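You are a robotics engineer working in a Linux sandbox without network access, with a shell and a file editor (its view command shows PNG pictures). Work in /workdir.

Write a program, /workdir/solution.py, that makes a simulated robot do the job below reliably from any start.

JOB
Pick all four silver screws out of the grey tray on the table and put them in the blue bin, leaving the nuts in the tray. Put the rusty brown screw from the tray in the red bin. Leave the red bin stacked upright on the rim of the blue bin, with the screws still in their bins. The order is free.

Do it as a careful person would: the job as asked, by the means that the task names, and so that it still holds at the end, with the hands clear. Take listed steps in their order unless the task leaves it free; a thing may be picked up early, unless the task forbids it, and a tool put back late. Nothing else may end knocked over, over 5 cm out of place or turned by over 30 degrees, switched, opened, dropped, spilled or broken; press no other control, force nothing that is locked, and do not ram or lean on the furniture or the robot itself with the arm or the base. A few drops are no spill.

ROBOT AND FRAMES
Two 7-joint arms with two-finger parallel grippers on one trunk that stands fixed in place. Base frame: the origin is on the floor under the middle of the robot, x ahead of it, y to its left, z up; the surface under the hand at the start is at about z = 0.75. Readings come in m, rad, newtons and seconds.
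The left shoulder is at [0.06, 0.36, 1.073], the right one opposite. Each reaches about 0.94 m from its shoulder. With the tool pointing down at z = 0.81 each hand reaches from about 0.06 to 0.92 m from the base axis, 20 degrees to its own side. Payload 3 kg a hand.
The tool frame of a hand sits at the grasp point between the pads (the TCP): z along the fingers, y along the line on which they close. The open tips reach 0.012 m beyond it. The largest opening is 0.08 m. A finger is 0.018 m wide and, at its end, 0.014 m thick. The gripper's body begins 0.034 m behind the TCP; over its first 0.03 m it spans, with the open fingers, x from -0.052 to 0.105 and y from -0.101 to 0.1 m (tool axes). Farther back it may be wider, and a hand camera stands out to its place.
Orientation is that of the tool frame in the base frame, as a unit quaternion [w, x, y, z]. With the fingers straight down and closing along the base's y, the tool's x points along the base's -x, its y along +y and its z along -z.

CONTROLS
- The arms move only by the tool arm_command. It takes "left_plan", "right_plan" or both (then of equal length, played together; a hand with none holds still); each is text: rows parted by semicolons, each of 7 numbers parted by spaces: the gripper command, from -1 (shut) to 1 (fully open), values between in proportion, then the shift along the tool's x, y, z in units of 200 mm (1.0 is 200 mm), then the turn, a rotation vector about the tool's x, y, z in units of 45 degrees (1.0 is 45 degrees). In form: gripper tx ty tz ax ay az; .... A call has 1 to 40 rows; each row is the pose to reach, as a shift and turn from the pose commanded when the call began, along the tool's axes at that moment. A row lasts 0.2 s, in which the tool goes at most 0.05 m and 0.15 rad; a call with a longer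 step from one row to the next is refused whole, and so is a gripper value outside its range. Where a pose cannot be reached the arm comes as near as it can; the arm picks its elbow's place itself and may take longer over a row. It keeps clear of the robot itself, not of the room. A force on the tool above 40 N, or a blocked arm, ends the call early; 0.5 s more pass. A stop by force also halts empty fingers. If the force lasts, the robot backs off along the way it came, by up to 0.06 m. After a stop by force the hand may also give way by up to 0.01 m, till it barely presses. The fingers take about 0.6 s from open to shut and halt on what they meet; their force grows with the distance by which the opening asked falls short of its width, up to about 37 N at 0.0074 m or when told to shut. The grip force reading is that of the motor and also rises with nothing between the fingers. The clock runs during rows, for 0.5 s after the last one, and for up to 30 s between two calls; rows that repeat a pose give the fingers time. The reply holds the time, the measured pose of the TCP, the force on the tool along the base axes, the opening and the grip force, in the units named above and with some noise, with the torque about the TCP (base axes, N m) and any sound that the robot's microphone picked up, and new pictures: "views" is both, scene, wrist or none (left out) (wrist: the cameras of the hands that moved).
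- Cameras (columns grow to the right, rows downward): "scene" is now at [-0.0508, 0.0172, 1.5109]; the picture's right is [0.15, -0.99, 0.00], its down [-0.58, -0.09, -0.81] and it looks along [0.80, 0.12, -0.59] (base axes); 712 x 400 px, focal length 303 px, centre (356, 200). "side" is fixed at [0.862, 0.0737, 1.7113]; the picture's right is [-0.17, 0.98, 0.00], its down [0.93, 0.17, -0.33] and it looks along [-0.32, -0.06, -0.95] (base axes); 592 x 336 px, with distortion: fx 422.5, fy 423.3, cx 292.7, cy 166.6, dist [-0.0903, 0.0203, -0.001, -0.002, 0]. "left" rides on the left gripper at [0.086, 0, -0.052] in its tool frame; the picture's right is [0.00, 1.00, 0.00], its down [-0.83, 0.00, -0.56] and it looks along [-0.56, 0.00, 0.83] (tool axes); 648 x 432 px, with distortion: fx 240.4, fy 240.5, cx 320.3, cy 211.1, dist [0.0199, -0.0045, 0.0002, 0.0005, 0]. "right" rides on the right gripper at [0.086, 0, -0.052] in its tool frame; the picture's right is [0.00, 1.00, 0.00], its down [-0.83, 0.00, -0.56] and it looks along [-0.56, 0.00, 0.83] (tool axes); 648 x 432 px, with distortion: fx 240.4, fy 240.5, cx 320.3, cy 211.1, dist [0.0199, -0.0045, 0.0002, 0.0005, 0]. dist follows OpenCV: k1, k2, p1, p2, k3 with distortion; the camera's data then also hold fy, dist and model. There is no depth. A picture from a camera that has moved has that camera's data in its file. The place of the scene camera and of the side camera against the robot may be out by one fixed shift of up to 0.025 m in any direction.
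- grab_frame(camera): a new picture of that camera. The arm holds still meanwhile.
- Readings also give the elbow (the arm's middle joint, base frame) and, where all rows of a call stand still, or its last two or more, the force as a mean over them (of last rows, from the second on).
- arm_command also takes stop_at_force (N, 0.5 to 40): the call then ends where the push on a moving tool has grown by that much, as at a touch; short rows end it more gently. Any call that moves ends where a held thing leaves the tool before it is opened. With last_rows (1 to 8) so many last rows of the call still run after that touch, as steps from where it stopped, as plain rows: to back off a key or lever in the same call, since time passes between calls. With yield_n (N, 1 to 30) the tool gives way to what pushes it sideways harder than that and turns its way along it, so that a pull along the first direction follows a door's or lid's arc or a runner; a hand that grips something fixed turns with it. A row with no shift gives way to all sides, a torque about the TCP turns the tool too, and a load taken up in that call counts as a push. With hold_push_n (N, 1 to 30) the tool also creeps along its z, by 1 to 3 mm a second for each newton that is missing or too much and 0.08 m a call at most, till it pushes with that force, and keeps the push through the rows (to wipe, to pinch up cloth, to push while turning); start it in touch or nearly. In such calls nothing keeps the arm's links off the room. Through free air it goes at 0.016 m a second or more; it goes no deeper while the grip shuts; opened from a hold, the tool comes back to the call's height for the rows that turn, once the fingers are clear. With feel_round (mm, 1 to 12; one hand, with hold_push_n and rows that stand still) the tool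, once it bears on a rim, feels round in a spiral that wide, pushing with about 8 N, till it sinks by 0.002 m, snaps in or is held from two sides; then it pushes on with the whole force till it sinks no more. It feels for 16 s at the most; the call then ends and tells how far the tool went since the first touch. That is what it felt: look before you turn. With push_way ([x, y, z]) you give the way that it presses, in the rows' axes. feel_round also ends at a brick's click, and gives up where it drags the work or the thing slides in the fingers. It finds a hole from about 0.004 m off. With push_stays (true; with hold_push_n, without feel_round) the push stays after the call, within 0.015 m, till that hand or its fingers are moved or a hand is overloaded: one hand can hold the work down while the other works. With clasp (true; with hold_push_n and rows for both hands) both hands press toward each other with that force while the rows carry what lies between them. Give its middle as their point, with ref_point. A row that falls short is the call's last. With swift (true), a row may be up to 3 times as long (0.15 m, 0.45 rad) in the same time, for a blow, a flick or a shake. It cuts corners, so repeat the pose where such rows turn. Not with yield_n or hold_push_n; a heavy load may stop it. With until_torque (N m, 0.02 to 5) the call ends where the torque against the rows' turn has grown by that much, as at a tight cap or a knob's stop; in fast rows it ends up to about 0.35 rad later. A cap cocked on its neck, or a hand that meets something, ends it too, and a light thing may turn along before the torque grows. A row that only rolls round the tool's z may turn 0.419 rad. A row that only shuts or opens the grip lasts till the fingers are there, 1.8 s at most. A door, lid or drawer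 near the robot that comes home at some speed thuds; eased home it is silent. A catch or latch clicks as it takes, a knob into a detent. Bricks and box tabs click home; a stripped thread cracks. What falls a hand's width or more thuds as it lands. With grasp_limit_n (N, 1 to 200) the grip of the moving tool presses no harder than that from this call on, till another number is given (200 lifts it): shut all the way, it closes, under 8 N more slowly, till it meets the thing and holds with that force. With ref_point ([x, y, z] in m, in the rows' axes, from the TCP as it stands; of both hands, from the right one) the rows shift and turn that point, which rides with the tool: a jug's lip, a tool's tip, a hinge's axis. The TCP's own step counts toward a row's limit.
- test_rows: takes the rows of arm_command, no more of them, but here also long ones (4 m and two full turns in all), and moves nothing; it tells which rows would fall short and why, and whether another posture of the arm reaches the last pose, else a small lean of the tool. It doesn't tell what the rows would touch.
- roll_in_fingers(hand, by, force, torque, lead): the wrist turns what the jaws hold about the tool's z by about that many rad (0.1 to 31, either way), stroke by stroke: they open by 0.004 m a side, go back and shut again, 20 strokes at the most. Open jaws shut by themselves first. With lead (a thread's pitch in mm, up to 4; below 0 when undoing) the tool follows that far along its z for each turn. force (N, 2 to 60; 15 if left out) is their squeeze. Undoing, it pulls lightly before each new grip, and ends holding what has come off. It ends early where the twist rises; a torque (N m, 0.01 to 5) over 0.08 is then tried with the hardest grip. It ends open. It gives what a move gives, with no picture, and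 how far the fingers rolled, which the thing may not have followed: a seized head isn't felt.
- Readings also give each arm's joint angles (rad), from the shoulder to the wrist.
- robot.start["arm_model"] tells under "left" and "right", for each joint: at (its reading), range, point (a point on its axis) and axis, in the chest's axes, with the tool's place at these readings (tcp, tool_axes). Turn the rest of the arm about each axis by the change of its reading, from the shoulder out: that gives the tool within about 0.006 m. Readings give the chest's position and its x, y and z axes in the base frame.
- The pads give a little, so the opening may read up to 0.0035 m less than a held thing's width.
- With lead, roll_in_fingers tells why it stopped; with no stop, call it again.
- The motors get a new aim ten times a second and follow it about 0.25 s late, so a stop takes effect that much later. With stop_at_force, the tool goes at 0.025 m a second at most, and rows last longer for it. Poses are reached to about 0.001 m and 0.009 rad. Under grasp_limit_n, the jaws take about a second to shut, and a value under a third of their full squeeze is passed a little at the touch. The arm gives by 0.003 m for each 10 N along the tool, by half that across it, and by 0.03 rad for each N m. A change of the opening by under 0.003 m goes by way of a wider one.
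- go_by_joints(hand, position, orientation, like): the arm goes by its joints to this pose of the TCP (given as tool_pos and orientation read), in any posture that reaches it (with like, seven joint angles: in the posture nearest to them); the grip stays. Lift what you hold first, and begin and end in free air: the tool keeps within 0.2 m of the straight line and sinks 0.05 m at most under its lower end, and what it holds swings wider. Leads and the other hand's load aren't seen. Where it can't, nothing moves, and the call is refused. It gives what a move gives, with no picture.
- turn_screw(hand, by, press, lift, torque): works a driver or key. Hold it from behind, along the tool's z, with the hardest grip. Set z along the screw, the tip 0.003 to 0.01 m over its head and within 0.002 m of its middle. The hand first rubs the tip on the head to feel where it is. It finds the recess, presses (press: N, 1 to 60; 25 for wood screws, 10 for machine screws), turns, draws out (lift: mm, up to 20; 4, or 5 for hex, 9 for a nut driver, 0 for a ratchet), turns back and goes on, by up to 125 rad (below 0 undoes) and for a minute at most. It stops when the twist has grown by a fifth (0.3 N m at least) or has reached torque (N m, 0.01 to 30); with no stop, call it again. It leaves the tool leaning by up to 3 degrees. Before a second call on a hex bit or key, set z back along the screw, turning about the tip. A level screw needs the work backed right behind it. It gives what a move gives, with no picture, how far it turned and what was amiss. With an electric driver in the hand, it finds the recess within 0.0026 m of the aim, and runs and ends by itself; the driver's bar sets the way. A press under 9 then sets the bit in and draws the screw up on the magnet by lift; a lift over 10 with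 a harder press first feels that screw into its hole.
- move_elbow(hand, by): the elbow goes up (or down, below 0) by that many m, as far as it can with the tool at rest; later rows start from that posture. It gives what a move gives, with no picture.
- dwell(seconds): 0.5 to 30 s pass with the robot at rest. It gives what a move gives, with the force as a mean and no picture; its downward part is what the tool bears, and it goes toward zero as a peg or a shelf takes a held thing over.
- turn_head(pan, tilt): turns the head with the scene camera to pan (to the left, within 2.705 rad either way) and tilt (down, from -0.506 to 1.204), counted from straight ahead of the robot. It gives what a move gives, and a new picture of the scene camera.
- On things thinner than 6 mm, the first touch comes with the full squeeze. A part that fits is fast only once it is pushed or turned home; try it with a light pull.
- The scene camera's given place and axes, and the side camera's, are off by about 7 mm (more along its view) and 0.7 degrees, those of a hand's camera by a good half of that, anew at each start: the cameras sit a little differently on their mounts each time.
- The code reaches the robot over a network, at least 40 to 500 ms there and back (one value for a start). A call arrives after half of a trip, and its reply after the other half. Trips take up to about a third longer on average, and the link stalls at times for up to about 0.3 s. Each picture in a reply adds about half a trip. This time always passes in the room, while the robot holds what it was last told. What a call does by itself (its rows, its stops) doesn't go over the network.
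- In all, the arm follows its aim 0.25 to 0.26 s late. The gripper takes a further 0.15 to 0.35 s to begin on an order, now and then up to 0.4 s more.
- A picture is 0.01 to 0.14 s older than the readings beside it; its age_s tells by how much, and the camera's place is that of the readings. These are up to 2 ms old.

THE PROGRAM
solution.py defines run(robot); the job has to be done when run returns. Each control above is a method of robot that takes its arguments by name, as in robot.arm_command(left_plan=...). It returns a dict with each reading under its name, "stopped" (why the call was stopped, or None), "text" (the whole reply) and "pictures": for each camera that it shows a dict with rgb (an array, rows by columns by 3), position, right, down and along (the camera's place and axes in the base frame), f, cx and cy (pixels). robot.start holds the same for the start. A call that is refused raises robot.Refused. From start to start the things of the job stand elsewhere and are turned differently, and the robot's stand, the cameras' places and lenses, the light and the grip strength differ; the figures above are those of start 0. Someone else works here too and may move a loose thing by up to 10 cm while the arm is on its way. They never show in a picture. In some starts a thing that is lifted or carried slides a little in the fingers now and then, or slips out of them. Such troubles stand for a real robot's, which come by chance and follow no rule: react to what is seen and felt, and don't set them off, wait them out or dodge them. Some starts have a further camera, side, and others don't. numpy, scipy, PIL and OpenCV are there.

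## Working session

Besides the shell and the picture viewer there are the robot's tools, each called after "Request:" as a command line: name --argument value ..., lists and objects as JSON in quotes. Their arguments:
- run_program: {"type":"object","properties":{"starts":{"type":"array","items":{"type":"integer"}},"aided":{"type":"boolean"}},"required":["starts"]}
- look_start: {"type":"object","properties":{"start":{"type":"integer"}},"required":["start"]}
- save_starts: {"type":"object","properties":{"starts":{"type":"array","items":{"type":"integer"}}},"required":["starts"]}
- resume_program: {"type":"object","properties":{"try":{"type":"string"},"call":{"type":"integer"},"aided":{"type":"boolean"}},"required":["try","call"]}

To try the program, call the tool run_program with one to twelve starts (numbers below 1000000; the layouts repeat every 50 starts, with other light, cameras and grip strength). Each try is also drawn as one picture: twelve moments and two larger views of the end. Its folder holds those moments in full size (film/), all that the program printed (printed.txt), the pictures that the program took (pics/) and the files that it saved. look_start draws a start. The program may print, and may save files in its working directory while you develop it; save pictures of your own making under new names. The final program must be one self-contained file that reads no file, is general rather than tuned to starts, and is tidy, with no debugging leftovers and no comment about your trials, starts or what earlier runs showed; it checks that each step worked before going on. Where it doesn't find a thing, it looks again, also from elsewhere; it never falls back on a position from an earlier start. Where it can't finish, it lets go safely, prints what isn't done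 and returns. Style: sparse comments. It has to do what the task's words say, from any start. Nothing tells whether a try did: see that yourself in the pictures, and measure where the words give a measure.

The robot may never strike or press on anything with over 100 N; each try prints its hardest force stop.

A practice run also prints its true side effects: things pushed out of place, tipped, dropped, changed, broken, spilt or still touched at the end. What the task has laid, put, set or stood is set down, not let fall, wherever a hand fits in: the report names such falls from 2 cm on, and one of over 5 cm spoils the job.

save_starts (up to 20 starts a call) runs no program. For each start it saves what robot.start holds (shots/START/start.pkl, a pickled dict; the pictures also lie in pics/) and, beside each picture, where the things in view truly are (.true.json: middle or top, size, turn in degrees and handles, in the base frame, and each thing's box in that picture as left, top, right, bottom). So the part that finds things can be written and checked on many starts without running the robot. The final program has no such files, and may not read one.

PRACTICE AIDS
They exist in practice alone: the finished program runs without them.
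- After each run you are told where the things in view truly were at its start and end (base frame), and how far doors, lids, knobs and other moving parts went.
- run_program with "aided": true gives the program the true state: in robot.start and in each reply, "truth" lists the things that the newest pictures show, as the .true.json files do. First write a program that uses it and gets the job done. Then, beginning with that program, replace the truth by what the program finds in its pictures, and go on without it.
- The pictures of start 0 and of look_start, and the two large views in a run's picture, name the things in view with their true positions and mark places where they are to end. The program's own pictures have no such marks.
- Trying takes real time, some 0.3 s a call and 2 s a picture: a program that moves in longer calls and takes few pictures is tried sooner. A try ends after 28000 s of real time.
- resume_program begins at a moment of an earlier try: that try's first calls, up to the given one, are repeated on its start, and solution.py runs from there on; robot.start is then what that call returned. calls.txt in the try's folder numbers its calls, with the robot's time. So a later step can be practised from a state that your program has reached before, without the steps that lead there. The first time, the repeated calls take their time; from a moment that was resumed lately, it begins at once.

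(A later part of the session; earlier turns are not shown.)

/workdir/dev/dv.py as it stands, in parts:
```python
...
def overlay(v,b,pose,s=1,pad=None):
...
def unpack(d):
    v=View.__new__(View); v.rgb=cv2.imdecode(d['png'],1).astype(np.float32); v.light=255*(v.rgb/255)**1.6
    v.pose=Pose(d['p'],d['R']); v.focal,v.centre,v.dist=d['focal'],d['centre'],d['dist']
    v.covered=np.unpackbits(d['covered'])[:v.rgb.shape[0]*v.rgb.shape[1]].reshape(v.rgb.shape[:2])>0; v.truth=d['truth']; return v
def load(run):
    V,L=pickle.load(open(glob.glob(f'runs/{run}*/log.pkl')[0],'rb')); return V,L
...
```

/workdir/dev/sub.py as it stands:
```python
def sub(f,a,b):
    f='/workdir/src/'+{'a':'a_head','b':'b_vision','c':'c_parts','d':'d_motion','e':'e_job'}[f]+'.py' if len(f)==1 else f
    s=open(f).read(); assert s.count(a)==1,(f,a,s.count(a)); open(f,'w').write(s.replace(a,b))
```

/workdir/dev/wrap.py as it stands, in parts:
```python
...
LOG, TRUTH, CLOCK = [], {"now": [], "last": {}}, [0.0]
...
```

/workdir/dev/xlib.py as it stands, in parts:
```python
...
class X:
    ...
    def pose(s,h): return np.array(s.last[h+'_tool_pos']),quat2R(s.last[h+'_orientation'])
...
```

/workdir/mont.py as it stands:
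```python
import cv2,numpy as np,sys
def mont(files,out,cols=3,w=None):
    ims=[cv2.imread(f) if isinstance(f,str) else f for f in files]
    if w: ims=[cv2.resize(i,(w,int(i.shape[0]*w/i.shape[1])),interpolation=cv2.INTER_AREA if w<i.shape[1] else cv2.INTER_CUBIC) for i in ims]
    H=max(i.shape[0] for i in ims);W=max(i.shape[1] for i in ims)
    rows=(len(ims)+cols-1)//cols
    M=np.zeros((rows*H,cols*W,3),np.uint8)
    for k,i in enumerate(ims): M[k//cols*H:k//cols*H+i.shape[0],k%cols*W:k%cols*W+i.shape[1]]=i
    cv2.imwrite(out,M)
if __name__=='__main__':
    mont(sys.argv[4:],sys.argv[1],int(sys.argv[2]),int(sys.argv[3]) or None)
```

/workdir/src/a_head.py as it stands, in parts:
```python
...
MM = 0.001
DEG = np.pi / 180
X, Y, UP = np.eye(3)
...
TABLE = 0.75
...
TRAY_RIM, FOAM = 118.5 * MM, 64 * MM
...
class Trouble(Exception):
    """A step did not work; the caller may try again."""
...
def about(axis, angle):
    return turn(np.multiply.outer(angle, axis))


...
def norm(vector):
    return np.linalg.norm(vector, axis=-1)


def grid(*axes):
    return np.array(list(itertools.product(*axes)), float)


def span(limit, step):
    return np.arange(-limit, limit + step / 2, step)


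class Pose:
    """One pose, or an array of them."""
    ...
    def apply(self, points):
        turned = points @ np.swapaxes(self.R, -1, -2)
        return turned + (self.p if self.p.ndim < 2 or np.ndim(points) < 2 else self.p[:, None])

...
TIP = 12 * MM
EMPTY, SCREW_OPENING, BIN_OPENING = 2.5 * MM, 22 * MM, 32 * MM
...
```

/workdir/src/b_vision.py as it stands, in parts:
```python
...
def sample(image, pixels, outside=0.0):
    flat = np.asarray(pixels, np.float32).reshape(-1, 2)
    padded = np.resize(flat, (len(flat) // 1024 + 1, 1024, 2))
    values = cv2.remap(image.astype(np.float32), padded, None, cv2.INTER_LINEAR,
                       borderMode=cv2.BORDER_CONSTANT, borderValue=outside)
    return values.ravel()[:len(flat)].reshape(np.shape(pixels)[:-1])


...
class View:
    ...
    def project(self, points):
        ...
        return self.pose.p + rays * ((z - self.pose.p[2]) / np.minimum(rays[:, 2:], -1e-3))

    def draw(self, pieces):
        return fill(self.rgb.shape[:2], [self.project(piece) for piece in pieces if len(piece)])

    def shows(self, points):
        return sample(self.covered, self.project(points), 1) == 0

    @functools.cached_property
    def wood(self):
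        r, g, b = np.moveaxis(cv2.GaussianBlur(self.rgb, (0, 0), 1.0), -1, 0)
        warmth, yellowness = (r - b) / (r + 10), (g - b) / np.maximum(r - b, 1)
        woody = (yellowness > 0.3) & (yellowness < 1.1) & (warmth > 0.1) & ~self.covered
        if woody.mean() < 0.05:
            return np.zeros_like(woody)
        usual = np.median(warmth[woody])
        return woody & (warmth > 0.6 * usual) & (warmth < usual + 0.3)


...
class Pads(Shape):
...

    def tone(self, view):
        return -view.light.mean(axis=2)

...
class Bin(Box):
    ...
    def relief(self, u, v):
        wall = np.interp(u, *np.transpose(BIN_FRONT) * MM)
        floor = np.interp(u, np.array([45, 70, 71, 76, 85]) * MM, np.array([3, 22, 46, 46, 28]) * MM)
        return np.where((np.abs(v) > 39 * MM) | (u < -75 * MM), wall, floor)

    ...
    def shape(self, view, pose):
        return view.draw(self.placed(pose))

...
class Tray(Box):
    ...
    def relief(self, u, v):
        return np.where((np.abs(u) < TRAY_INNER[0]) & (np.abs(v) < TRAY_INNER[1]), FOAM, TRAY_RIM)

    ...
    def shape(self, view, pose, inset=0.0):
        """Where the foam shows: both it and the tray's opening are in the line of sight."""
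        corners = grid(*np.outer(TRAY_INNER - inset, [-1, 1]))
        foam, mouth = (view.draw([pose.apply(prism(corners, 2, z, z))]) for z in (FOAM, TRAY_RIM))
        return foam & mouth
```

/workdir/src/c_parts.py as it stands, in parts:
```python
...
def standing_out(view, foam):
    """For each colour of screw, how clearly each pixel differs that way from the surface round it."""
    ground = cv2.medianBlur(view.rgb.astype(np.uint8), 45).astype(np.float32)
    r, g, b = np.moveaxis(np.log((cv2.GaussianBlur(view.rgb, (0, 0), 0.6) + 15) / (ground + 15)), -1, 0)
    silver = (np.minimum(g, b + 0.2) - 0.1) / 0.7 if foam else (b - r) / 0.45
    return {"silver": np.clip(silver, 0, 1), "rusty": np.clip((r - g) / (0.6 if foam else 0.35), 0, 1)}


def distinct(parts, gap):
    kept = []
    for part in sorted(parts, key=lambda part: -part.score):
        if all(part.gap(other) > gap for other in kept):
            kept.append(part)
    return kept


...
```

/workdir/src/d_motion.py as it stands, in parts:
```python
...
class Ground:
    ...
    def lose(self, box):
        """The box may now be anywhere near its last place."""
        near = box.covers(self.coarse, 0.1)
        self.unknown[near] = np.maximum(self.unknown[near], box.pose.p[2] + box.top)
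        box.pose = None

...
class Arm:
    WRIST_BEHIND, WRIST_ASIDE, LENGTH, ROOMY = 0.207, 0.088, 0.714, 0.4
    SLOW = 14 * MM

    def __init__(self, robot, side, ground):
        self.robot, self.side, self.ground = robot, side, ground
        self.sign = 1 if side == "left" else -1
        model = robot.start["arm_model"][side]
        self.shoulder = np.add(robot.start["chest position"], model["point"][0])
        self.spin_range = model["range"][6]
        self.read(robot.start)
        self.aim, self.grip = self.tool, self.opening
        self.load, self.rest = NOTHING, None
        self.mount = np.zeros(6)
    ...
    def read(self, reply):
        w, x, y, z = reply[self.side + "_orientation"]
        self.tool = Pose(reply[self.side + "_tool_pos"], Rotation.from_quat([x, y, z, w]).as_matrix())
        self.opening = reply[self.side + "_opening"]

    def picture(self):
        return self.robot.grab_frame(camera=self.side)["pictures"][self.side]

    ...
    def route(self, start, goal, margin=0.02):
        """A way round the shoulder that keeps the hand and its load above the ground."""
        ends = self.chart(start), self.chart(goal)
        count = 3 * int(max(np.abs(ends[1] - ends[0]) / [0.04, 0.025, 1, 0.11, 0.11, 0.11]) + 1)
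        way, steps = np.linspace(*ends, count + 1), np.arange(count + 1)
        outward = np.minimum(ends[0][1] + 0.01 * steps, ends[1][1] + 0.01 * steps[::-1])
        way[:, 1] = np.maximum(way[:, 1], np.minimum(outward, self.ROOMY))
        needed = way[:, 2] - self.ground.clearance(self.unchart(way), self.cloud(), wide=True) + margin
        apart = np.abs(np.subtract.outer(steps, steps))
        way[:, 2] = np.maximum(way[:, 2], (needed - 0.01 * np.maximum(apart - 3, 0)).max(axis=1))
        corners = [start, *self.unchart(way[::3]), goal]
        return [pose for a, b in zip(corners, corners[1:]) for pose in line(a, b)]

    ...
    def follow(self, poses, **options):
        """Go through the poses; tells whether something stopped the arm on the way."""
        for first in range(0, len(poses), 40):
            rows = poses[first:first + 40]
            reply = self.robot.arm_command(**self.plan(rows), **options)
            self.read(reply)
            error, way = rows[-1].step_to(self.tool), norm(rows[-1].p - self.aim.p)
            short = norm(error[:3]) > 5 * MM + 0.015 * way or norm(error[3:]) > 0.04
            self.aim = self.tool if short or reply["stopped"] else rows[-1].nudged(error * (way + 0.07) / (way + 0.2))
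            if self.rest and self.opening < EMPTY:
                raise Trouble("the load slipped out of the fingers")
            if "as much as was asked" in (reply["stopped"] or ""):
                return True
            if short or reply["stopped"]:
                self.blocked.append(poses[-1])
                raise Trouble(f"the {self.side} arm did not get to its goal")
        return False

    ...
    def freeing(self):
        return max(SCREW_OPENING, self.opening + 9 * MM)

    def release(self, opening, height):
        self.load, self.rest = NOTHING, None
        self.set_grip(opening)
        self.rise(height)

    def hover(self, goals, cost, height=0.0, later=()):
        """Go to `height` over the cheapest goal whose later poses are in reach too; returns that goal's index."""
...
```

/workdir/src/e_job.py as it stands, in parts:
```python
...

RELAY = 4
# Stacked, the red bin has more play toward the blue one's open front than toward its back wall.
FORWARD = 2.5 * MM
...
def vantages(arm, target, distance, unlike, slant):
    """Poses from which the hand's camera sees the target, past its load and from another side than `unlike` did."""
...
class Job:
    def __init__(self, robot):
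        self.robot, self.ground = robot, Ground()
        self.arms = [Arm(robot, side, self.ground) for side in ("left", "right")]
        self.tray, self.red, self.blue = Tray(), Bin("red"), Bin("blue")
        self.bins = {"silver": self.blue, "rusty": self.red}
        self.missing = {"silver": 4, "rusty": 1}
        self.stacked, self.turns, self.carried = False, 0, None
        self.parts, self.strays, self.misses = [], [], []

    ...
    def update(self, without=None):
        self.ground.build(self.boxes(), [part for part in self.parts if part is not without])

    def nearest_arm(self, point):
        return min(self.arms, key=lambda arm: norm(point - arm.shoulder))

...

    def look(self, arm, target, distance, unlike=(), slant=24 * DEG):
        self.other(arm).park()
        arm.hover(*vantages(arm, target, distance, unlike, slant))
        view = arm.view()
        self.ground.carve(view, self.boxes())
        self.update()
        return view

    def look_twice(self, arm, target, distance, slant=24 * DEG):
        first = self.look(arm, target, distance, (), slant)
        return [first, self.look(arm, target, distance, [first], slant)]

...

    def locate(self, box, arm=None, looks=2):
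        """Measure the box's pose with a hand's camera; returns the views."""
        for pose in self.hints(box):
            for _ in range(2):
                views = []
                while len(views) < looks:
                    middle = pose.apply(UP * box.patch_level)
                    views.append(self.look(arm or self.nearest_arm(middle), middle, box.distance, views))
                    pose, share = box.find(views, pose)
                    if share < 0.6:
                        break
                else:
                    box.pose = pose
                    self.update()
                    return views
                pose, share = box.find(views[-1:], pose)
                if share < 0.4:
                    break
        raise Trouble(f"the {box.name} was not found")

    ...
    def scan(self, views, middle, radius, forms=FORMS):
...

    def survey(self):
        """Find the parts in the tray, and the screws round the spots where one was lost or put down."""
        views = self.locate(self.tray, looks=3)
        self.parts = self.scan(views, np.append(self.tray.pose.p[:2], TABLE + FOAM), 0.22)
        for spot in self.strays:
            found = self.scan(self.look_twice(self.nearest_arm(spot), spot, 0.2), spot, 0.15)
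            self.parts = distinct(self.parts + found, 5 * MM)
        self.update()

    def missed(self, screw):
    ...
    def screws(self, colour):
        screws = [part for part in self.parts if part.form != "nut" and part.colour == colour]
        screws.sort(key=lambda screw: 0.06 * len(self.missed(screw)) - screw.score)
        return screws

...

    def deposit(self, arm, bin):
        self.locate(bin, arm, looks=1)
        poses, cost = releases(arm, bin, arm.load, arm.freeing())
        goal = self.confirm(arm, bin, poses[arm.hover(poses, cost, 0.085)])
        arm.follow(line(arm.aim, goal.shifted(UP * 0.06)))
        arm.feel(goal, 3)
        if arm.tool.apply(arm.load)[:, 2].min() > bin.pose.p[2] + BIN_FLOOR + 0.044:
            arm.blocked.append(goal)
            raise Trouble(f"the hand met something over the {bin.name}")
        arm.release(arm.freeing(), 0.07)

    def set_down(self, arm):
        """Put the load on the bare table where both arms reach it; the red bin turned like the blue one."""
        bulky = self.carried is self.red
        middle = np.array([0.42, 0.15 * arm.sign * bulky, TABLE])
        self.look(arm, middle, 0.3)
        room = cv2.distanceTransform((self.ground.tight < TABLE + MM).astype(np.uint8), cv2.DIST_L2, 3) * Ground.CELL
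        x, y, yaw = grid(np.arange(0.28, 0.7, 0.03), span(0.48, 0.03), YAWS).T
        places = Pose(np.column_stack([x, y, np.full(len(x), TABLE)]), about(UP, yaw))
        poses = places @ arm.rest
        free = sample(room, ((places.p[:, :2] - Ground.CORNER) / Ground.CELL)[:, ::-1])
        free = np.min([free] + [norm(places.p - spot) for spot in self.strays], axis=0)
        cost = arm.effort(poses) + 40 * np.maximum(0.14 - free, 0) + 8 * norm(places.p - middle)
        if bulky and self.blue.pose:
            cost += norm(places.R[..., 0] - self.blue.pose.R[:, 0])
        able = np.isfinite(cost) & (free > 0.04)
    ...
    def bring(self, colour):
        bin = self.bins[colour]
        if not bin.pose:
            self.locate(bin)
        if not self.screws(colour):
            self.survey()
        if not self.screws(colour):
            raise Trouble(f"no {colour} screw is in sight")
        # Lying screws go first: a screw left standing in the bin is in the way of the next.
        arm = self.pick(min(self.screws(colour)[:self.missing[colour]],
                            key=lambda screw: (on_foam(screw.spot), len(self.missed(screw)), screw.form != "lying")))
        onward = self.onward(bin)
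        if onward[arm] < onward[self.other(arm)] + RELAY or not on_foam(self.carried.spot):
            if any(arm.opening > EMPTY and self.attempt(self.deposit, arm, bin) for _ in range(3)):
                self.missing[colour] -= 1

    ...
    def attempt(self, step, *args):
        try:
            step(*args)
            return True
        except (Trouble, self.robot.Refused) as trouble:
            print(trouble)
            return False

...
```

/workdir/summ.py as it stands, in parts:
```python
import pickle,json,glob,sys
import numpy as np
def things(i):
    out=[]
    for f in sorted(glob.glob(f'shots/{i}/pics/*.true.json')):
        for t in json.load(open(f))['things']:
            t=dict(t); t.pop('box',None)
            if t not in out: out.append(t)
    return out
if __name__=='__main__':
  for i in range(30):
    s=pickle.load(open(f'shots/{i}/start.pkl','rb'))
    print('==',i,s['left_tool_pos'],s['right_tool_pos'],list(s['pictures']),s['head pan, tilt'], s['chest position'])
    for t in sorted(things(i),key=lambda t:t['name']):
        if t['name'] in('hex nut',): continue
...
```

```bash
cd /workdir; awk '/^F 11/{f=1} f' runs/023_start9/trace.txt | cut -c1-200 | head -70
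```

```text
F 11
[199s] stack ()
[199s] take_red (left, ..., ((poses, 0.0300), (poses, 0.0100)))
    refine red bin (v16) step [-0.3244 -0.2505 -0.     -0.     -0.      0.5903] share 0.99
    feel left ([0.4752 0.3727 0.87  ] yaw -178.7 p/r -0.4/-0.6, 3) -> False at [0.4748 0.3729 0.87  ] yaw -178.7 p/r -0.5/-0.8 F [0.2, 0.0, -0.1]
    set_grip left (0, 7) -> 0.0082
    set_grip left (0) -> 0.0082
[222s] place_red (left)
      #106 TRUTH red parts bin [0.464, 0.329, 0.857] -89.0 -> [0.481, 0.185, 0.889] -90.0 tilt 0
    find blue bin ((v17), [0.4722 0.3281 0.75  ] yaw -178.7 p/r -0.0/0.0) -> ([0.4726 0.3283 0.75  ] yaw -178.9 p/r -0.0/0.0, 0.9128)
      #111 TRUTH red parts bin [0.481, 0.185, 0.889] -90.0 -> [0.462, 0.328, 0.861] -89.0 tilt 5
         blue [0.472, 0.329, 0.787] -89.0 0         red  [0.462, 0.328, 0.861] -89.0 5
    feel left ([0.4728 0.373  0.8657] yaw -178.9 p/r 0.0/-5.0, 2) -> True at [0.4729 0.3729 0.87  ] yaw -179.1 p/r -0.0/-5.0 F [0.3, -0.5, 0.3]
      #114 TRUTH red parts bin [0.462, 0.328, 0.861] -89.0 -> [0.462, 0.334, 0.863] -89.0 tilt 5
         blue [0.472, 0.33, 0.787] -89.0 0         red  [0.462, 0.334, 0.863] -89.0 5
    feel left ([0.4727 0.3785 0.872 ] yaw -178.9 p/r 0.0/-5.0, 6) -> False at [0.4724 0.3787 0.8721] yaw -178.6 p/r 0.1/-5.2 F [-0.3, -0.1, -0.9]
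      #116 TRUTH red parts bin [0.462, 0.334, 0.863] -89.0 -> [0.462, 0.331, 0.858] -89.0 tilt 0
         blue [0.472, 0.331, 0.787] -89.0 0         red  [0.462, 0.331, 0.858] -89.0 0
    feel left ([0.4727 0.3755 0.8718] yaw -178.9 p/r 0.0/0.0, 4) -> False at [0.4731 0.3746 0.8717] yaw -178.7 p/r 0.0/0.1 F [0.5, -0.1, -1.3]
         blue [0.472, 0.331, 0.787] -89.0 0         red  [0.463, 0.332, 0.857] -89.0 0
    feel left ([0.4727 0.376  0.8668] yaw -178.9 p/r 0.0/0.0, 2) -> True at [0.4733 0.3752 0.87  ] yaw -178.7 p/r 0.0/0.0 F [0.4, 0.2, -0.2]
    set_grip left (0.0320) -> 0.0324
[252s] check_stack ()
    refine red bin (v18, v19) step [-0.0373  0.5362  0.1747  6.5199 -9.1653  1.1739] share 0.60
the red bin is not on the blue one
F -4.5
[263s] stack ()
    find blue bin ((v20), [0.4726 0.3313 0.75  ] yaw -178.9 p/r -0.0/0.0) -> ([0.481  0.3115 0.75  ] yaw -178.9 p/r -0.0/0.0, 0.0000)
    find blue bin ((v20), [0.481  0.3115 0.75  ] yaw -178.9 p/r -0.0/0.0) -> ([0.461  0.3111 0.75  ] yaw -178.9 p/r -0.0/0.0, 0.0000)
    find blue bin ((v30), [0.4435 0.3901 0.75  ] yaw 0.0 p/r -0.0/0.0) -> ([0.4555 0.3741 0.75  ] yaw -6.0 p/r -0.0/0.0, 0.0000)
    find blue bin ((v30), [0.4555 0.3741 0.75  ] yaw -6.0 p/r -0.0/0.0) -> ([0.4555 0.3741 0.75  ] yaw -6.0 p/r -0.0/0.0, 0.0000)
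    find blue bin ((v31), [0.434  0.3959 0.75  ] yaw -90.0 p/r -0.0/0.0) -> ([0.438  0.3759 0.75  ] yaw -96.0 p/r -0.0/0.0, 0.0000)
    find blue bin ((v31), [0.438  0.3759 0.75  ] yaw -96.0 p/r -0.0/0.0) -> ([0.438  0.3759 0.75  ] yaw -96.0 p/r -0.0/0.0, 0.0000)
the blue bin was not found
F 2.5
[359s] stack ()
    find blue bin ((v41), [0.438  0.3856 0.75  ] yaw -10.0 p/r -0.0/0.0) -> ([0.4424 0.3645 0.75  ] yaw -4.0 p/r -0.0/0.0, 0.0000)
    find blue bin ((v41), [0.4424 0.3645 0.75  ] yaw -4.0 p/r -0.0/0.0) -> ([0.4587 0.3674 0.75  ] yaw 2.0 p/r -0.0/0.0, 0.0000)
    find blue bin ((v42), [0.4378 0.3917 0.75  ] yaw -100.0 p/r -0.0/0.0) -> ([0.4429 0.3745 0.75  ] yaw -102.0 p/r -0.0/0.0, 0.0000)
    find blue bin ((v42), [0.4429 0.3745 0.75  ] yaw -102.0 p/r -0.0/0.0) -> ([0.4501 0.4328 0.75  ] yaw -87.3 p/r -0.0/0.0, 0.1802)
the blue bin was not found
```

```bash
cd /workdir && cat dev/t17.py; cat > dev/t22.py <<'E'
exec(open('dev/dv.py').read())
V,L=load(sys.argv[1])
ims=[]
for e in L:
    if e[0]=='refine' and e[1]=='red bin' and e[3][0][2]>.8 and len(e[2])==2:
        print(e[2],e[5])
        if str(e[2][0]) in sys.argv[2:]:
            for i in e[2]:
                v=unpack(V[i]); ims.append(overlay(v,Bin('red'),Pose(*e[4]),3,25))
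h=max(i.shape[0] for i in ims)
cv2.imwrite('v/a.png',np.hstack([np.pad(i,((0,h-i.shape[0]),(0,4),(0,0))) for i in ims]))
E
python3 dev/t22.py 023_start9 18; grep -h "refine red bin (v[0-9]*, v" runs/0{1[5-9],2}*/trace.txt | sed 's/.*share//' | sort | tr '\n' ' '
```

```text
exec(open('dev/dv.py').read())
tiles=[]
for a in sys.argv[1:]:
    run,i,name=a.split(':'); V,L=load(run); v=unpack(V[int(i)]); name={'b':'blue bin','r':'red bin','t':'tray'}[name]
    e=[e for e in L if e[0]=='refine' and e[1]==name and int(i) in e[2]][0]
    im=overlay(v,box_of(name),Pose(*e[4]))
    im[morph(v.covered,cv2.MORPH_GRADIENT,1)]=(0,255,255)
    tiles.append(im)
if len(tiles)%2: tiles.append(tiles[0]*0)
cv2.imwrite('v/a.png',np.vstack([np.hstack(tiles[i:i+2]) for i in range(0,len(tiles),2)]))
[14, 15] 0.6282271944922547
[18, 19] 0.596745027124774
 0.60  0.63  0.65  0.69  0.70  0.70  0.72  0.74  0.75  0.79  0.79  0.83  0.83  0.84  0.85  0.85  0.86  0.86  0.86  0.87  0.87  0.89  0.89  0.90  0.90  0.90  0.92  0.94  0.95  0.96 
```

View /workdir/v/a.png

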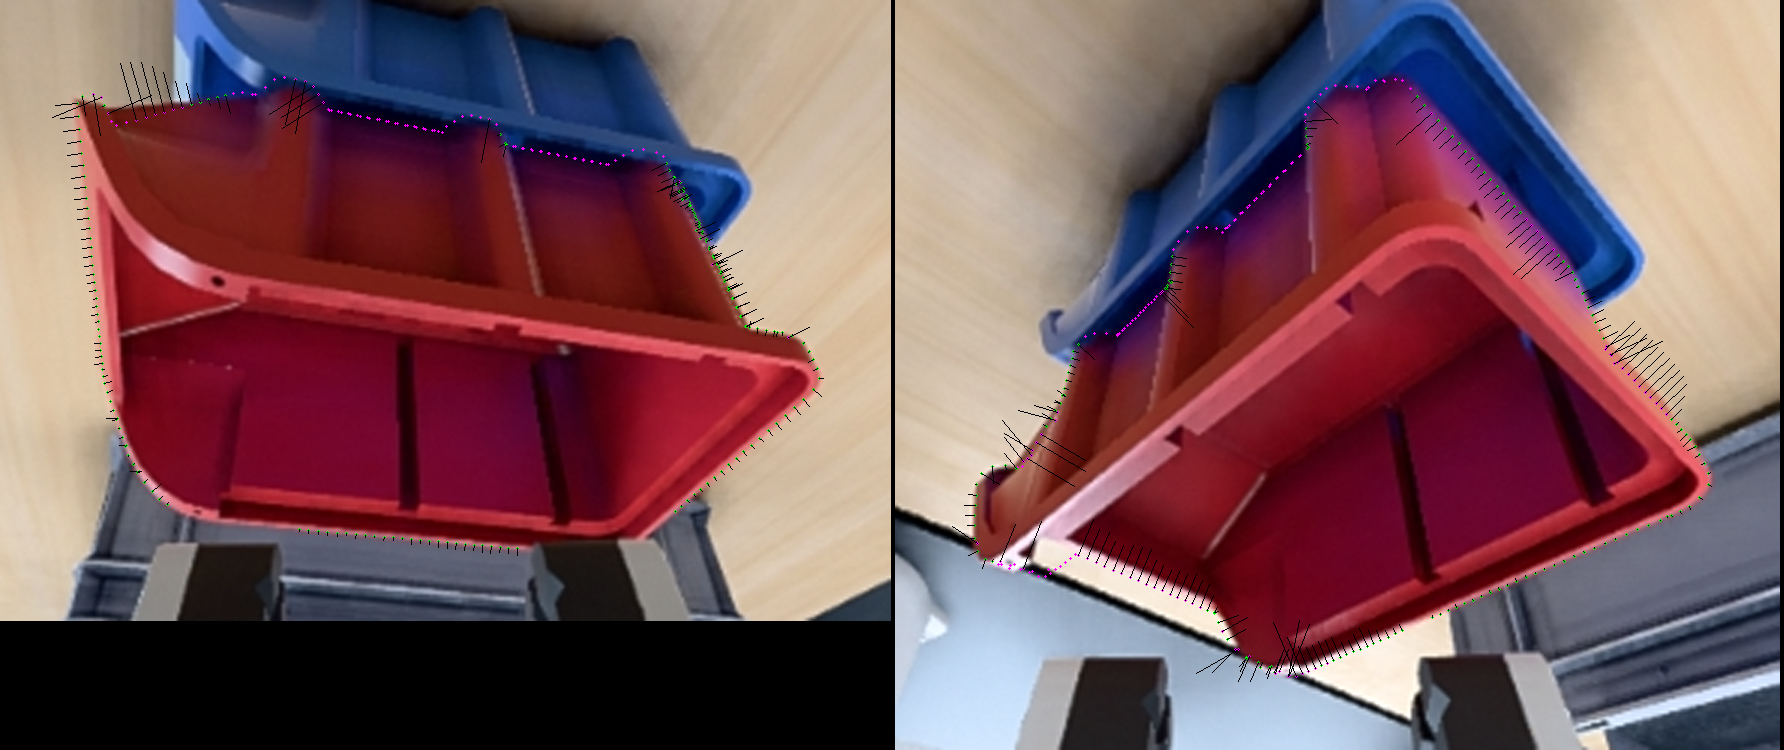

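```bash
cd /workdir && python3 - <<'E'
import sys; sys.path.insert(0,'dev')
from sub import sub
sub('e','''        if share < 0.6:
            self.ground.lose(self.red)''','''        if share < 0.4:
            self.ground.lose(self.red)''')
E
cat > dev/t23.py <<'E'
exec(open('dev/dv.py').read())
tiles=[]
for run in sys.argv[1:]:
    V,L=load(run); row=[]
    for name in ('blue bin','red bin'):
        e=[e for e in L if e[0]=='refine' and e[1]==name and e[3][0][2]<.76 and len(e[2])==2 and e[5]>.6 and V[e[2][0]]['p'][2]>0][-2 if name=='blue bin' else -1]
        for i in e[2]:
            v=unpack(V[i]); c=v.project(Pose(*e[4]).apply(UP*.02)).astype(int)
            im=np.pad(v.rgb[...,::-1].astype(np.uint8),((200,200),(200,200),(0,0)))[c[1]+200-75:c[1]+200+75,c[0]+200-100:c[0]+200+100]
            row.append(cv2.resize(im,None,fx=2,fy=2,interpolation=cv2.INTER_CUBIC))
    tiles.append(np.hstack(row))
cv2.imwrite('v/a.png',np.vstack(tiles))
E
python3 dev/t23.py 022_start6 022_start7 020_start0 020_start2
```

```text
(no output)
```

View /workdir/v/a.png

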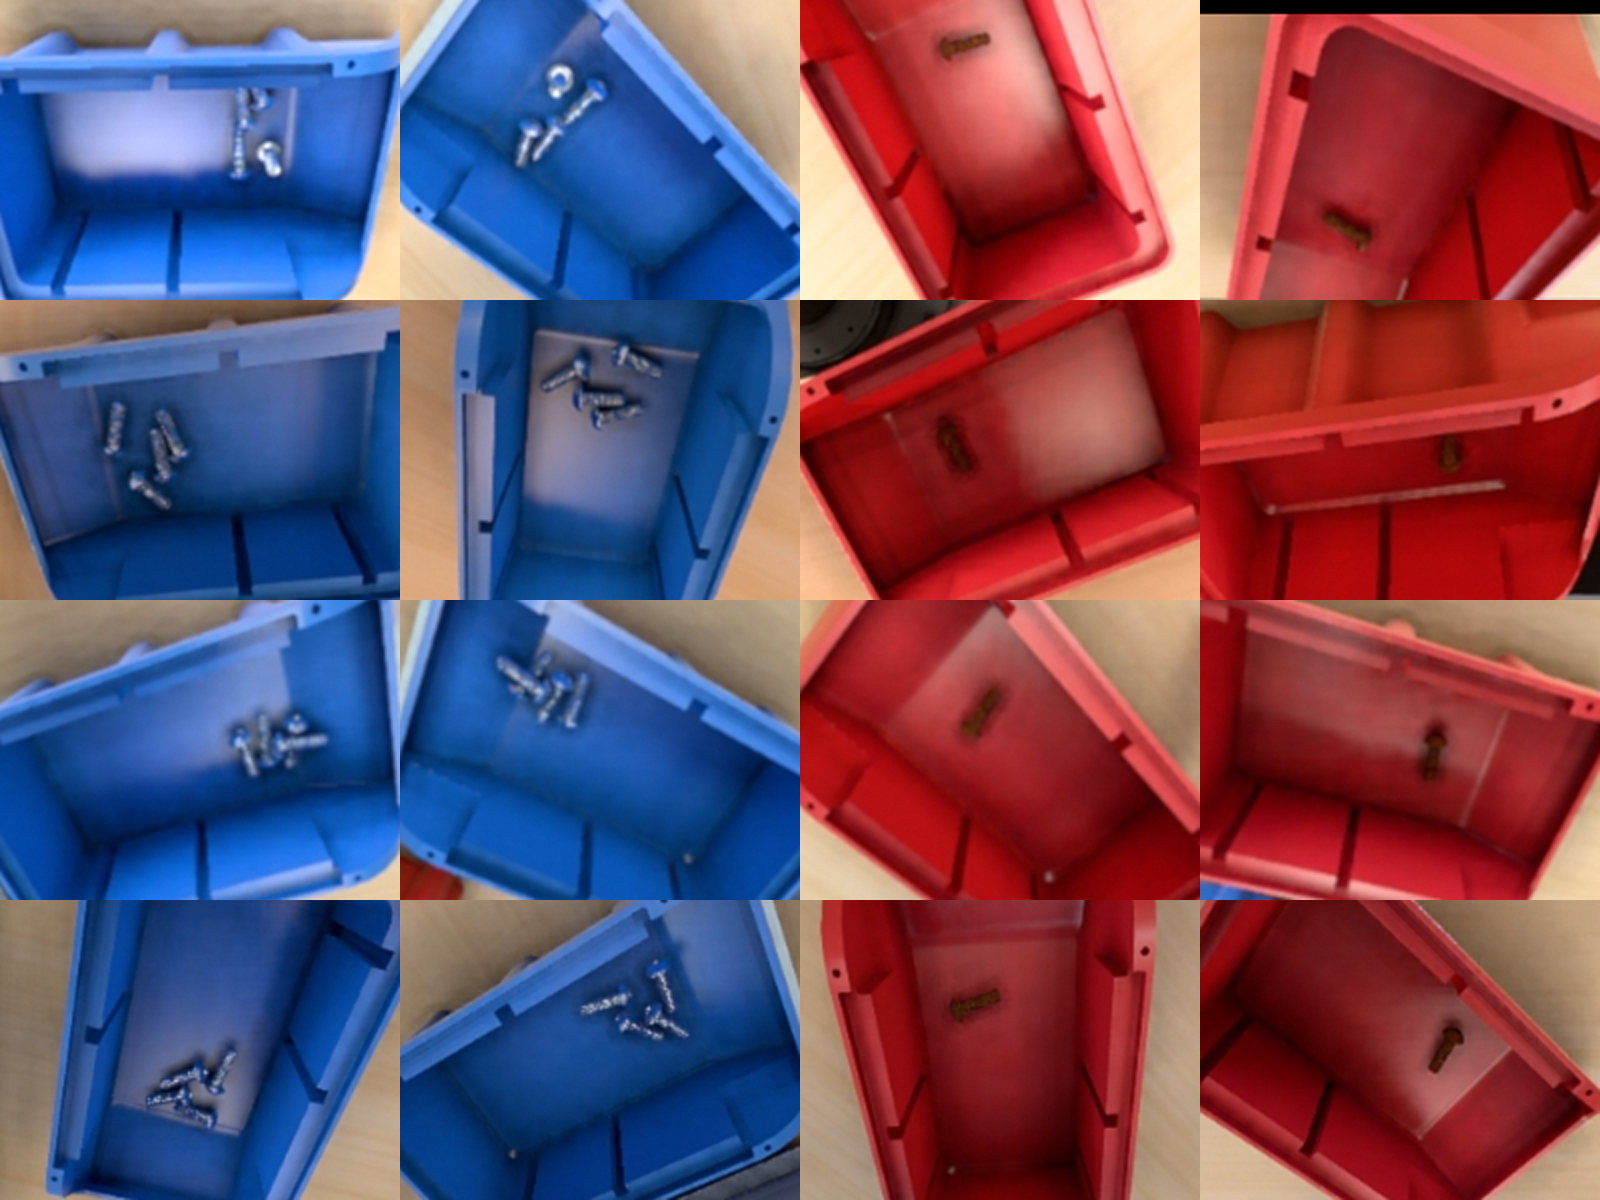

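```bash
cd /workdir && cat > dev/t24.py <<'E'
exec(open('dev/dv.py').read())
import os,re
for r in sorted(os.listdir('runs')):
    f=f'runs/{r}/trace.txt'
    if not os.path.exists(f): continue
    out=[]
    t=open(f).read()
    t0=t.split('take_red')[0]
    for m in re.finditer(r'#(\d+) TRUTH (\w+) .*?\[(.*?)\] (\S+) -> \[(.*?)\] (\S+)',t0):
        a,b=np.array(eval(m[3])),np.array(eval(m[5]))
        out.append(f'{m[2]}#{m[1]}:{norm(a-b)*1000:.0f}mm')
    ev=re.findall(r'(has moved|no screw lies|slipped|leaves the tool|left the tool|thud)',t)
    if out or ev: print(r,out[:6],ev[:6])
E
python3 dev/t24.py; ls runs | sed 's/.*start//' | sort -n | uniq -c | awk '{printf "%s:%s ",$2,$1}'; cat runs/022_start5/printed.txt | head -5; ls runs/022_start5
```

```text
009_start13 ['blue#128:4mm'] []
009_start2 [] ['has moved']
009_start4 ['red#144:82mm'] []
009_start5 [] ['has moved']
009_start8 ['blue#186:5mm'] ['has moved']
011_start14 [] ['no screw lies', 'no screw lies']
015_start16 ['blue#169:3mm'] []
015_start17 ['blue#161:3mm'] []
016_start68 [] ['no screw lies', 'no screw lies']
020_start1 [] ['has moved', 'has moved']
021_start10 [] ['no screw lies', 'no screw lies', 'no screw lies', 'no screw lies', 'no screw lies', 'no screw lies']
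021_start11 [] ['has moved', 'no screw lies', 'no screw lies', 'no screw lies', 'no screw lies', 'no screw lies']
021_start12 [] ['has moved', 'no screw lies', 'no screw lies', 'no screw lies', 'no screw lies', 'no screw lies']
021_start5 [] ['no screw lies', 'no screw lies', 'no screw lies', 'no screw lies', 'has moved', 'no screw lies']
021_start6 [] ['no screw lies', 'has moved', 'no screw lies', 'has moved', 'has moved', 'no screw lies']
021_start7 [] ['no screw lies', 'has moved', 'no screw lies', 'no screw lies', 'has moved', 'no screw lies']
021_start8 [] ['has moved', 'has moved', 'no screw lies', 'no screw lies', 'has moved', 'no screw lies']
021_start9 [] ['no screw lies', 'has moved', 'no screw lies', 'no screw lies', 'no screw lies', 'no screw lies']
022_start8 [] ['left the tool']
0:2 1:2 2:2 3:2 4:2 5:5 6:3 7:4 8:4 9:8 10:2 11:4 12:2 13:6 14:2 15:1 16:1 17:2 18:1 19:1 20:1 21:3 22:1 27:1 53:1 63:1 64:1 68:2 check [-5.9  0.6  0.5 -0.8  2.5 -0.4] 3
cpu 31 views 55
calls.txt
film
film.png
log.pkl
pics
printed.txt
solution.py
trace.txt
```

```bash
cd /workdir && grep -B8 -A22 "left the tool" runs/022_start8/trace.txt | grep -v "find \|refine" | cut -c1-220; echo; grep -B6 -A3 "red#144\|#144 TRUTH" runs/009_start4/trace.txt | cut -c1-200; echo; grep -B3 "has moved" runs/020_start1/trace.txt | cut -c1-200
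```

```text
    scan (v9, v10, v11) nuts 9 | standing/silver/0@[0.76  0.037]:0.73 err 1.1 | lying/rusty/0@[0.689 0.098]:0.72 err 0.9 | lying/silver/0@[0.688 0.038]:0.72 err 0.6 | lying/silver/0@[0.809 0.037]:0.71 err 1.3 | standing/
[70s] pick (lying/silver/0@[0.688 0.038]:0.72)
    plan_pick  (lying/silver/0@[0.688 0.038]:0.72) -> (left, hold(open 0.016, along -0.004))
    scan (v12, v13) nuts 0 | lying/rusty/0@[0.689 0.098]:0.89 err 0.9 | lying/silver/0@[0.689 0.038]:0.74 err 0.9
    plan_pick  (lying/silver/0@[0.689 0.038]:0.74) -> (left, hold(open 0.016, along -0.004))
    scan (v14) nuts 0 | lying/silver/0@[0.688 0.039]:0.77 err 1.1
    feel left ([0.6848 0.0402 0.8252] yaw -0.0 p/r -0.0/6.0) -> True at [0.6852 0.0403 0.8287] yaw 0.0 p/r -0.1/5.8 F [-0.7, -0.1, 0.8]
      #60 STOP stopped in row 4 (left hand): the held thing left the tool; the commanded pose is now the measured one
    set_grip left (0, 7) -> 0.0052
    set_grip left (0) -> 0.0041
[103s] deposit (left, blue bin)
    feel left ([0.778  0.4423 0.7792] yaw 168.1 p/r 10.0/7.9, 3) -> False at [0.7791 0.4416 0.7796] yaw 168.0 p/r 10.0/7.9 F [0.2, 0.3, -0.1]
    set_grip left (0.0220) -> 0.0222
[133s] pick (lying/silver/0@[0.809 0.037]:0.71)
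    plan_pick  (lying/silver/0@[0.809 0.037]:0.71) -> (left, hold(open 0.019, along 0.009000000000000001))
    scan (v17, v18) nuts 0 | lying/silver/0@[0.809 0.037]:0.81 err 0.9 | standing/silver/0@[0.76  0.038]:0.58 err 1.0
    plan_pick  (lying/silver/0@[0.809 0.037]:0.81) -> (left, hold(open 0.019, along 0.009000000000000001))
    scan (v19) nuts 0 | lying/silver/0@[0.81  0.037]:0.85 err 1.8
    feel left ([0.8203 0.0386 0.8275] yaw 180.0 p/r 12.0/-7.3) -> True at [0.8205 0.0381 0.8309] yaw 179.9 p/r 11.8/-7.1 F [-0.2, -1.0, 0.3]
    set_grip left (0, 7) -> 0.0105
    set_grip left (0) -> 0.0096
[164s] deposit (left, blue bin)
    feel left ([0.7781 0.4421 0.7792] yaw 168.1 p/r 10.0/7.9, 3) -> False at [0.7779 0.4418 0.7787] yaw 168.1 p/r 9.9/7.6 F [-0.4, 0.0, 0.4]
    set_grip left (0.0220) -> 0.0219
[183s] pick (standing/silver/0@[0.76  0.037]:0.73)
    plan_pick  (standing/silver/0@[0.76  0.037]:0.73) -> (left, hold(open 0.022, along -0.008))

    find tray ((v31, v32), [ 0.7526 -0.0848  0.75  ] yaw 0.1 p/r -0.0/0.0) -> ([ 0.7487 -0.0843  0.75  ] yaw 0.1 p/r -0.0/0.0, 0.8903)
    find tray ((v31, v32, v33), [ 0.7487 -0.0843  0.75  ] yaw 0.1 p/r -0.0/0.0) -> ([ 0.749  -0.0842  0.75  ] yaw 0.2 p/r -0.0/0.0, 0.7557)
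    scan (v31, v32, v33) nuts 5 | lying/silver/250@[ 0.805 -0.064]:0.52 FALSE | lying/rusty/0@[ 0.688 -0.084]:0.52 err 1.7 | lying/silver/240@[ 0.832 -0.036]:0.46 FALSE
    scan (v34, v35) nuts 0 | lying/silver/0@[ 0.399 -0.121]:0.55 err 1.5
[256s] pick (lying/silver/0@[ 0.399 -0.121]:0.55)
    plan_pick  (lying/silver/0@[ 0.399 -0.121]:0.55) -> (left, hold(open 0.016, along -0.002))
      #144 TRUTH red parts bin [0.349, 0.09, 0.787] -46.0 -> [0.389, 0.162, 0.787] -45.0 tilt 0
    scan (v36, v37) nuts 0 | lying/silver/0@[ 0.399 -0.119]:0.65 err 1.5
    plan_pick  (lying/silver/0@[ 0.399 -0.119]:0.65) -> (left, hold(open 0.016, along -0.002))
    scan (v38) nuts 0 | lying/silver/0@[ 0.401 -0.12 ]:0.65 err 1.1

[226s] deposit (left, blue bin)
    find blue bin ((v25), [0.6447 0.1987 0.75  ] yaw 20.9 p/r -0.0/0.0) -> ([0.6449 0.199  0.75  ] yaw 20.9 p/r -0.0/0.0, 0.8842)
    refine blue bin (v26) step [ -0.1722  -1.6258   0.       0.       0.     -15.0365] share 0.56
the blue bin has moved
--
[274s] deposit (left, blue bin)
    find blue bin ((v32), [0.6458 0.197  0.75  ] yaw 20.4 p/r -0.0/0.0) -> ([0.6445 0.1986 0.75  ] yaw 20.9 p/r -0.0/0.0, 1.0000)
    refine blue bin (v33) step [ 0.4378 -1.13    0.      0.      0.     -6.1846] share 0.50
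the blue bin has moved
```

```bash
cd /workdir && sed -n '95,146p' runs/009_start4/calls.txt | awk '{printf "%s:%s%s ",$1,$2,substr($4,1,5)}'; echo; grep -n "STOP\|SHORT\|set_down\|sound" runs/009_start4/trace.txt | cut -c1-160 | head; python3 - <<'E'
import pickle,numpy as np
V,L=pickle.load(open('runs/009_start4/log.pkl','rb'))
for i,v in enumerate(V):
    r=[t for t in v['truth'] if t['name']=='red parts bin']
    if r and 20<i<40: print(i,np.round(v['p'],2),r[0]['centre'],r[0]['yaw'])
for e in L:
    if e[0]=='move' and 105<e[1]<146: print(e[1],e[2],np.round(e[3],3),e[7])
E
```

```text
95:174.7arm_c 96:174.9grab_ 97:175.5test_ 98:177.2arm_c 99:177.3grab_ 100:178.3arm_c 101:181.4arm_c 102:183.3arm_c 103:184.7arm_c 104:191.5arm_c 105:191.7test_ 106:197.8arm_c 107:197.9grab_ 108:198.3test_ 109:203.8arm_c 110:203.9grab_ 111:204.8test_ 112:208.9arm_c 113:209.1grab_ 114:210.1arm_c 115:212.3arm_c 116:214.0arm_c 117:214.9arm_c 118:215.1test_ 119:219.4arm_c 120:219.5grab_ 121:219.9test_ 122:223.4arm_c 123:225.7arm_c 124:227.5arm_c 125:228.6arm_c 126:228.8test_ 127:233.0arm_c 128:233.2grab_ 129:233.6test_ 130:239.4arm_c 131:239.6grab_ 132:240.3test_ 133:243.7arm_c 134:243.9grab_ 135:246.1test_ 136:250.0arm_c 137:250.2grab_ 138:250.5test_ 139:256.4arm_c 140:256.5grab_ 141:262.8arm_c 142:262.9test_ 143:269.6arm_c 144:269.8grab_ 145:270.1test_ 146:275.6arm_c 
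64:[215s] set_down (right, [-0.001   0.0013  0.0142] yaw -0.0 p/r -0.0/6.0)
21 [0.73 0.25 0.92] [0.349, 0.09, 0.787] -46.0
22 [ 0.62 -0.13  0.95] [0.349, 0.09, 0.787] -46.0
23 [ 0.74 -0.14  0.95] [0.349, 0.09, 0.787] -46.0
24 [ 0.77 -0.14  0.92] [0.349, 0.09, 0.787] -46.0
25 [0.9  0.25 0.98] [0.349, 0.09, 0.787] -46.0
26 [0.9  0.29 0.9 ] [0.349, 0.09, 0.787] -46.0
27 [ 0.74 -0.13  0.95] [0.349, 0.09, 0.787] -46.0
28 [ 0.84 -0.19  0.96] [0.349, 0.09, 0.787] -46.0
29 [ 0.89 -0.14  0.93] [0.349, 0.09, 0.787] -46.0
30 [ 0.53 -0.    1.03] [0.349, 0.09, 0.787] -46.0
31 [ 0.84 -0.11  1.05] [0.349, 0.09, 0.787] -46.0
32 [ 0.66 -0.11  1.05] [0.349, 0.09, 0.787] -46.0
33 [0.68 0.03 1.03] [0.349, 0.09, 0.787] -46.0
34 [ 0.34 -0.08  0.94] [0.349, 0.09, 0.787] -46.0
35 [ 0.44 -0.18  0.94] [0.349, 0.09, 0.787] -46.0
36 [ 0.34 -0.12  0.89] [0.389, 0.162, 0.787] -45.0
37 [ 0.44 -0.08  0.89] [0.389, 0.162, 0.787] -45.0
38 [ 0.48 -0.12  0.86] [0.389, 0.162, 0.787] -45.0
39 [0.9  0.24 0.98] [0.389, 0.162, 0.787] -45.0
```

```bash
cd /workdir && cat > dev/t24.py <<'E'
exec(open('dev/dv.py').read())
import os,re
for r in sorted(os.listdir('runs')):
    f=f'runs/{r}/trace.txt'
    if not os.path.exists(f) or r<sys.argv[1]: continue
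    out=[]; last=''
    for l in open(f):
        if l[0]=='[': last=l.split()[1]; 
        if l[0]=='[' and last=='set_down': down=True
        m=re.search(r'#(\d+) TRUTH (\w+) .*?\[(.*?)\] (\S+) -> \[(.*?)\] (\S+)',l)
        if m:
            a,b=np.array(eval(m[3])),np.array(eval(m[5]))
            if abs(a[2]-b[2])<.002 and b[2]<.82 and norm(a-b)>.009: out.append(f'{m[2]}#{m[1]}({last}):{norm(a-b)*1000:.0f}mm/{float(m[6])-float(m[4]):.0f}')
    try: V,L=pickle.load(open(f'runs/{r}/log.pkl','rb'))
    except Exception: continue
    tr=[t for v in V for t in v['truth'] if t['name']=='grey tray']
    if tr:
        c=np.array(tr[0]['centre'][:2]); seen=set()
        home=np.array([(-.05,.06),(.01,-.06),(-.062,-.06),(.058,-.06),(-.062,0)])+c
        for i,v in enumerate(V):
            for t in v['truth']:
                if 'screw' in t['name'] and .81<t['centre'][2]<.835 and (np.abs(t['centre'][:2]-c)<[.19,.14]).all():
                    d=norm(home-t['centre'][:2]).min()
                    k=tuple(np.round(t['centre'][:2],2))
                    if d>.006 and k not in seen: seen.add(k); out.append(f"{t['name'][:5]}@v{i}:{d*1000:.0f}mm")
    if out: print(r,out[:8])
E
python3 dev/t24.py 000; grep -n "#14[0-4]" runs/009_start4/trace.txt | cut -c1-150; python3 -c "
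import json,glob
for f in sorted(glob.glob('runs/009_start4/pics/*.json'))[28:40]: print(f[-18:],end=' ')"
```

```text
009_start2 ['butto@v27:16mm']
009_start4 ['red#144(pick):82mm/1']
011_start3 ['butto@v33:23mm']
76:      #144 TRUTH red parts bin [0.349, 0.09, 0.787] -46.0 -> [0.389, 0.162, 0.787] -45.0 tilt 0
pics/110_left.json pics/118_left.json pics/121_left.json ics/131_right.json ics/134_right.json ics/138_right.json ics/145_right.json ics/154_right.json ics/158_right.json ics/161_right.json ics/164_right.json ics/168_right.json 
```

```bash
cd /workdir && python3 - <<'E'
import sys; sys.path.insert(0,'dev')
from sub import sub
sub('b','''    @functools.cached_property
    def wood(self):''','''    @functools.cached_property
    def detail(self):
        """For red, green and blue, how much lighter each pixel is than the surface round it."""
        ground = cv2.medianBlur(self.rgb.astype(np.uint8), 45).astype(np.float32)
        return np.moveaxis(np.log((cv2.GaussianBlur(self.rgb, (0, 0), 0.6) + 15) / (ground + 15)), -1, 0)

    @functools.cached_property
    def wood(self):''')
sub('c','''    ground = cv2.medianBlur(view.rgb.astype(np.uint8), 45).astype(np.float32)
    r, g, b = np.moveaxis(np.log((cv2.GaussianBlur(view.rgb, (0, 0), 0.6) + 15) / (ground + 15)), -1, 0)
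''','''    r, g, b = view.detail
''')
sub('b','''    def tone(self, view):
        return view.light @''','''    def change(self, *views):
        """The area of the floor on which two views from one place differ."""
        u, v = grid(span(68 * MM, MM), span(35 * MM, MM)).T
        floor = self.pose.apply(np.column_stack([u, v, self.relief(u, v) + 3 * MM]))
        before, after = (np.where(view.shows(floor), sample(view.detail[0], view.project(floor)), np.nan)
                         for view in views)
        return (np.abs(after - before) > 0.25).sum() * MM ** 2

    def tone(self, view):
        return view.light @''')
sub('d','''    SLOW = 14 * MM
''','''    SLOW = 14 * MM
    # Passes over the tray and the bins even if they have been moved.
    CRUISE = TABLE + TRAY_RIM + TIP + 0.02
''')
sub('d','''        way[:, 2] = np.maximum(way[:, 2], (needed - 0.01 * np.maximum(apart - 3, 0)).max(axis=1))''',
'''        needed = (needed - 0.01 * np.maximum(apart - 3, 0)).max(axis=1)
        way[:, 2] = np.maximum(way[:, 2], np.maximum(needed, self.CRUISE))''')
sub('d','''    def picture(self):''','''    def holds(self):
        return self.rest is not None and self.opening > EMPTY

    def picture(self):''')
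sub('d','''            if self.rest and self.opening < EMPTY:''','''            if self.rest and not self.holds():''')
sub('e','''        self.parts, self.strays, self.misses = [], [], []''','''        self.parts, self.strays, self.misses, self.fruitless = [], [], [], []''')
sub('e','''        arm.hover(*vantages(arm, target, distance, unlike, slant))''','''        arm.hover(*vantages(arm, target, distance, [*unlike, *self.fruitless], slant))''')
sub('e','''    def look(self, arm, target, distance, unlike=(), slant=24 * DEG):''','''    def look(self, arm, target, distance, unlike=(), slant=SLANT):''')
sub('e','''    def look_twice(self, arm, target, distance, slant=24 * DEG):''','''    def look_twice(self, arm, target, distance, slant=SLANT):''')
sub('e','''RELAY = 4
''','''SLANT = 24 * DEG
# The cost of passing a screw to the other arm by way of the table.
RELAY = 4
''')
sub('e','''    def locate(self, box, arm=None, looks=2):''','''    def locate(self, box, arm=None, looks=2, slant=SLANT):''')
sub('e','''middle, box.distance, views))''','''middle, box.distance, views, slant))''')
sub('e','''    def survey(self):
        """Find the parts in the tray, and the screws round the spots where one was lost or put down."""
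        views = self.locate(self.tray, looks=3)
        self.parts = self.scan(views, np.append(self.tray.pose.p[:2], TABLE + FOAM), 0.22)
        for spot in self.strays:
            found = self.scan(self.look_twice(self.nearest_arm(spot), spot, 0.2), spot, 0.15)
            self.parts = distinct(self.parts + found, 5 * MM)
        self.update()
''','''    def survey(self, colour):
        """Find the parts in the tray and round the spots where a screw was lost.

        After a fruitless survey the next one looks from elsewhere, and farther from those spots."""
        views = self.locate(self.tray, looks=3)
        self.parts = self.scan(views, np.append(self.tray.pose.p[:2], TABLE + FOAM), 0.22)
        aside = about(UP, 2.4 * len(self.fruitless)) @ X * 0.1 * np.sqrt(len(self.fruitless))
        for spot in filter(on_bench, [stray + aside for stray in self.strays]):
            found = self.scan(self.look_twice(self.nearest_arm(spot), spot, 0.2), spot, 0.15)
            self.parts = distinct(self.parts + found, 5 * MM)
        self.update()
        self.fruitless = [] if self.screws(colour) else self.fruitless + views[:1]
        if self.fruitless:
            raise Trouble(f"no {colour} screw is in sight")
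''')
sub('e','''            self.survey()
        if not self.screws(colour):
            raise Trouble(f"no {colour} screw is in sight")
''','''            self.survey(colour)
''')
sub('e','''    def deposit(self, arm, bin):
        self.locate(bin, arm, looks=1)
        poses''','''    def lower_into(self, arm, bin):
        poses''')
sub('e','''        arm.release(arm.freeing(), 0.07)

''','''        arm.release(arm.freeing(), 0.07)

    def deposit(self, arm, bin):
        """Put the screw in the bin, and see from above that it has arrived."""
        before, = self.locate(bin, arm, looks=1, slant=5 * DEG)
        vantage = arm.aim
        self.attempt(self.lower_into, arm, bin)
        if not arm.holds():
            self.forget_load(arm)
            arm.hover(vantage[None], [0])
            if bin.change(before, arm.view()) < 25 * MM ** 2:
                raise Trouble(f"the screw has not arrived in the {bin.name}")
            self.strays.pop()
            self.missing[bin.takes] -= 1

''')
E
grep -n "def empty_hands" -A10 src/e_job.py
```

```text
441:    def empty_hands(self):
442-        for arm in self.arms:
443-            if arm.rest and arm.opening < EMPTY:
444-                if self.carried is not self.red:
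445-                    self.strays.append(np.append(arm.tool.p[:2], TABLE))
446-                arm.load, arm.rest = NOTHING, None
447-                self.parts = []
448-            if arm.rest:
449-                self.set_down(arm)
450-
451-    def persist(self, step, done, tries):
```

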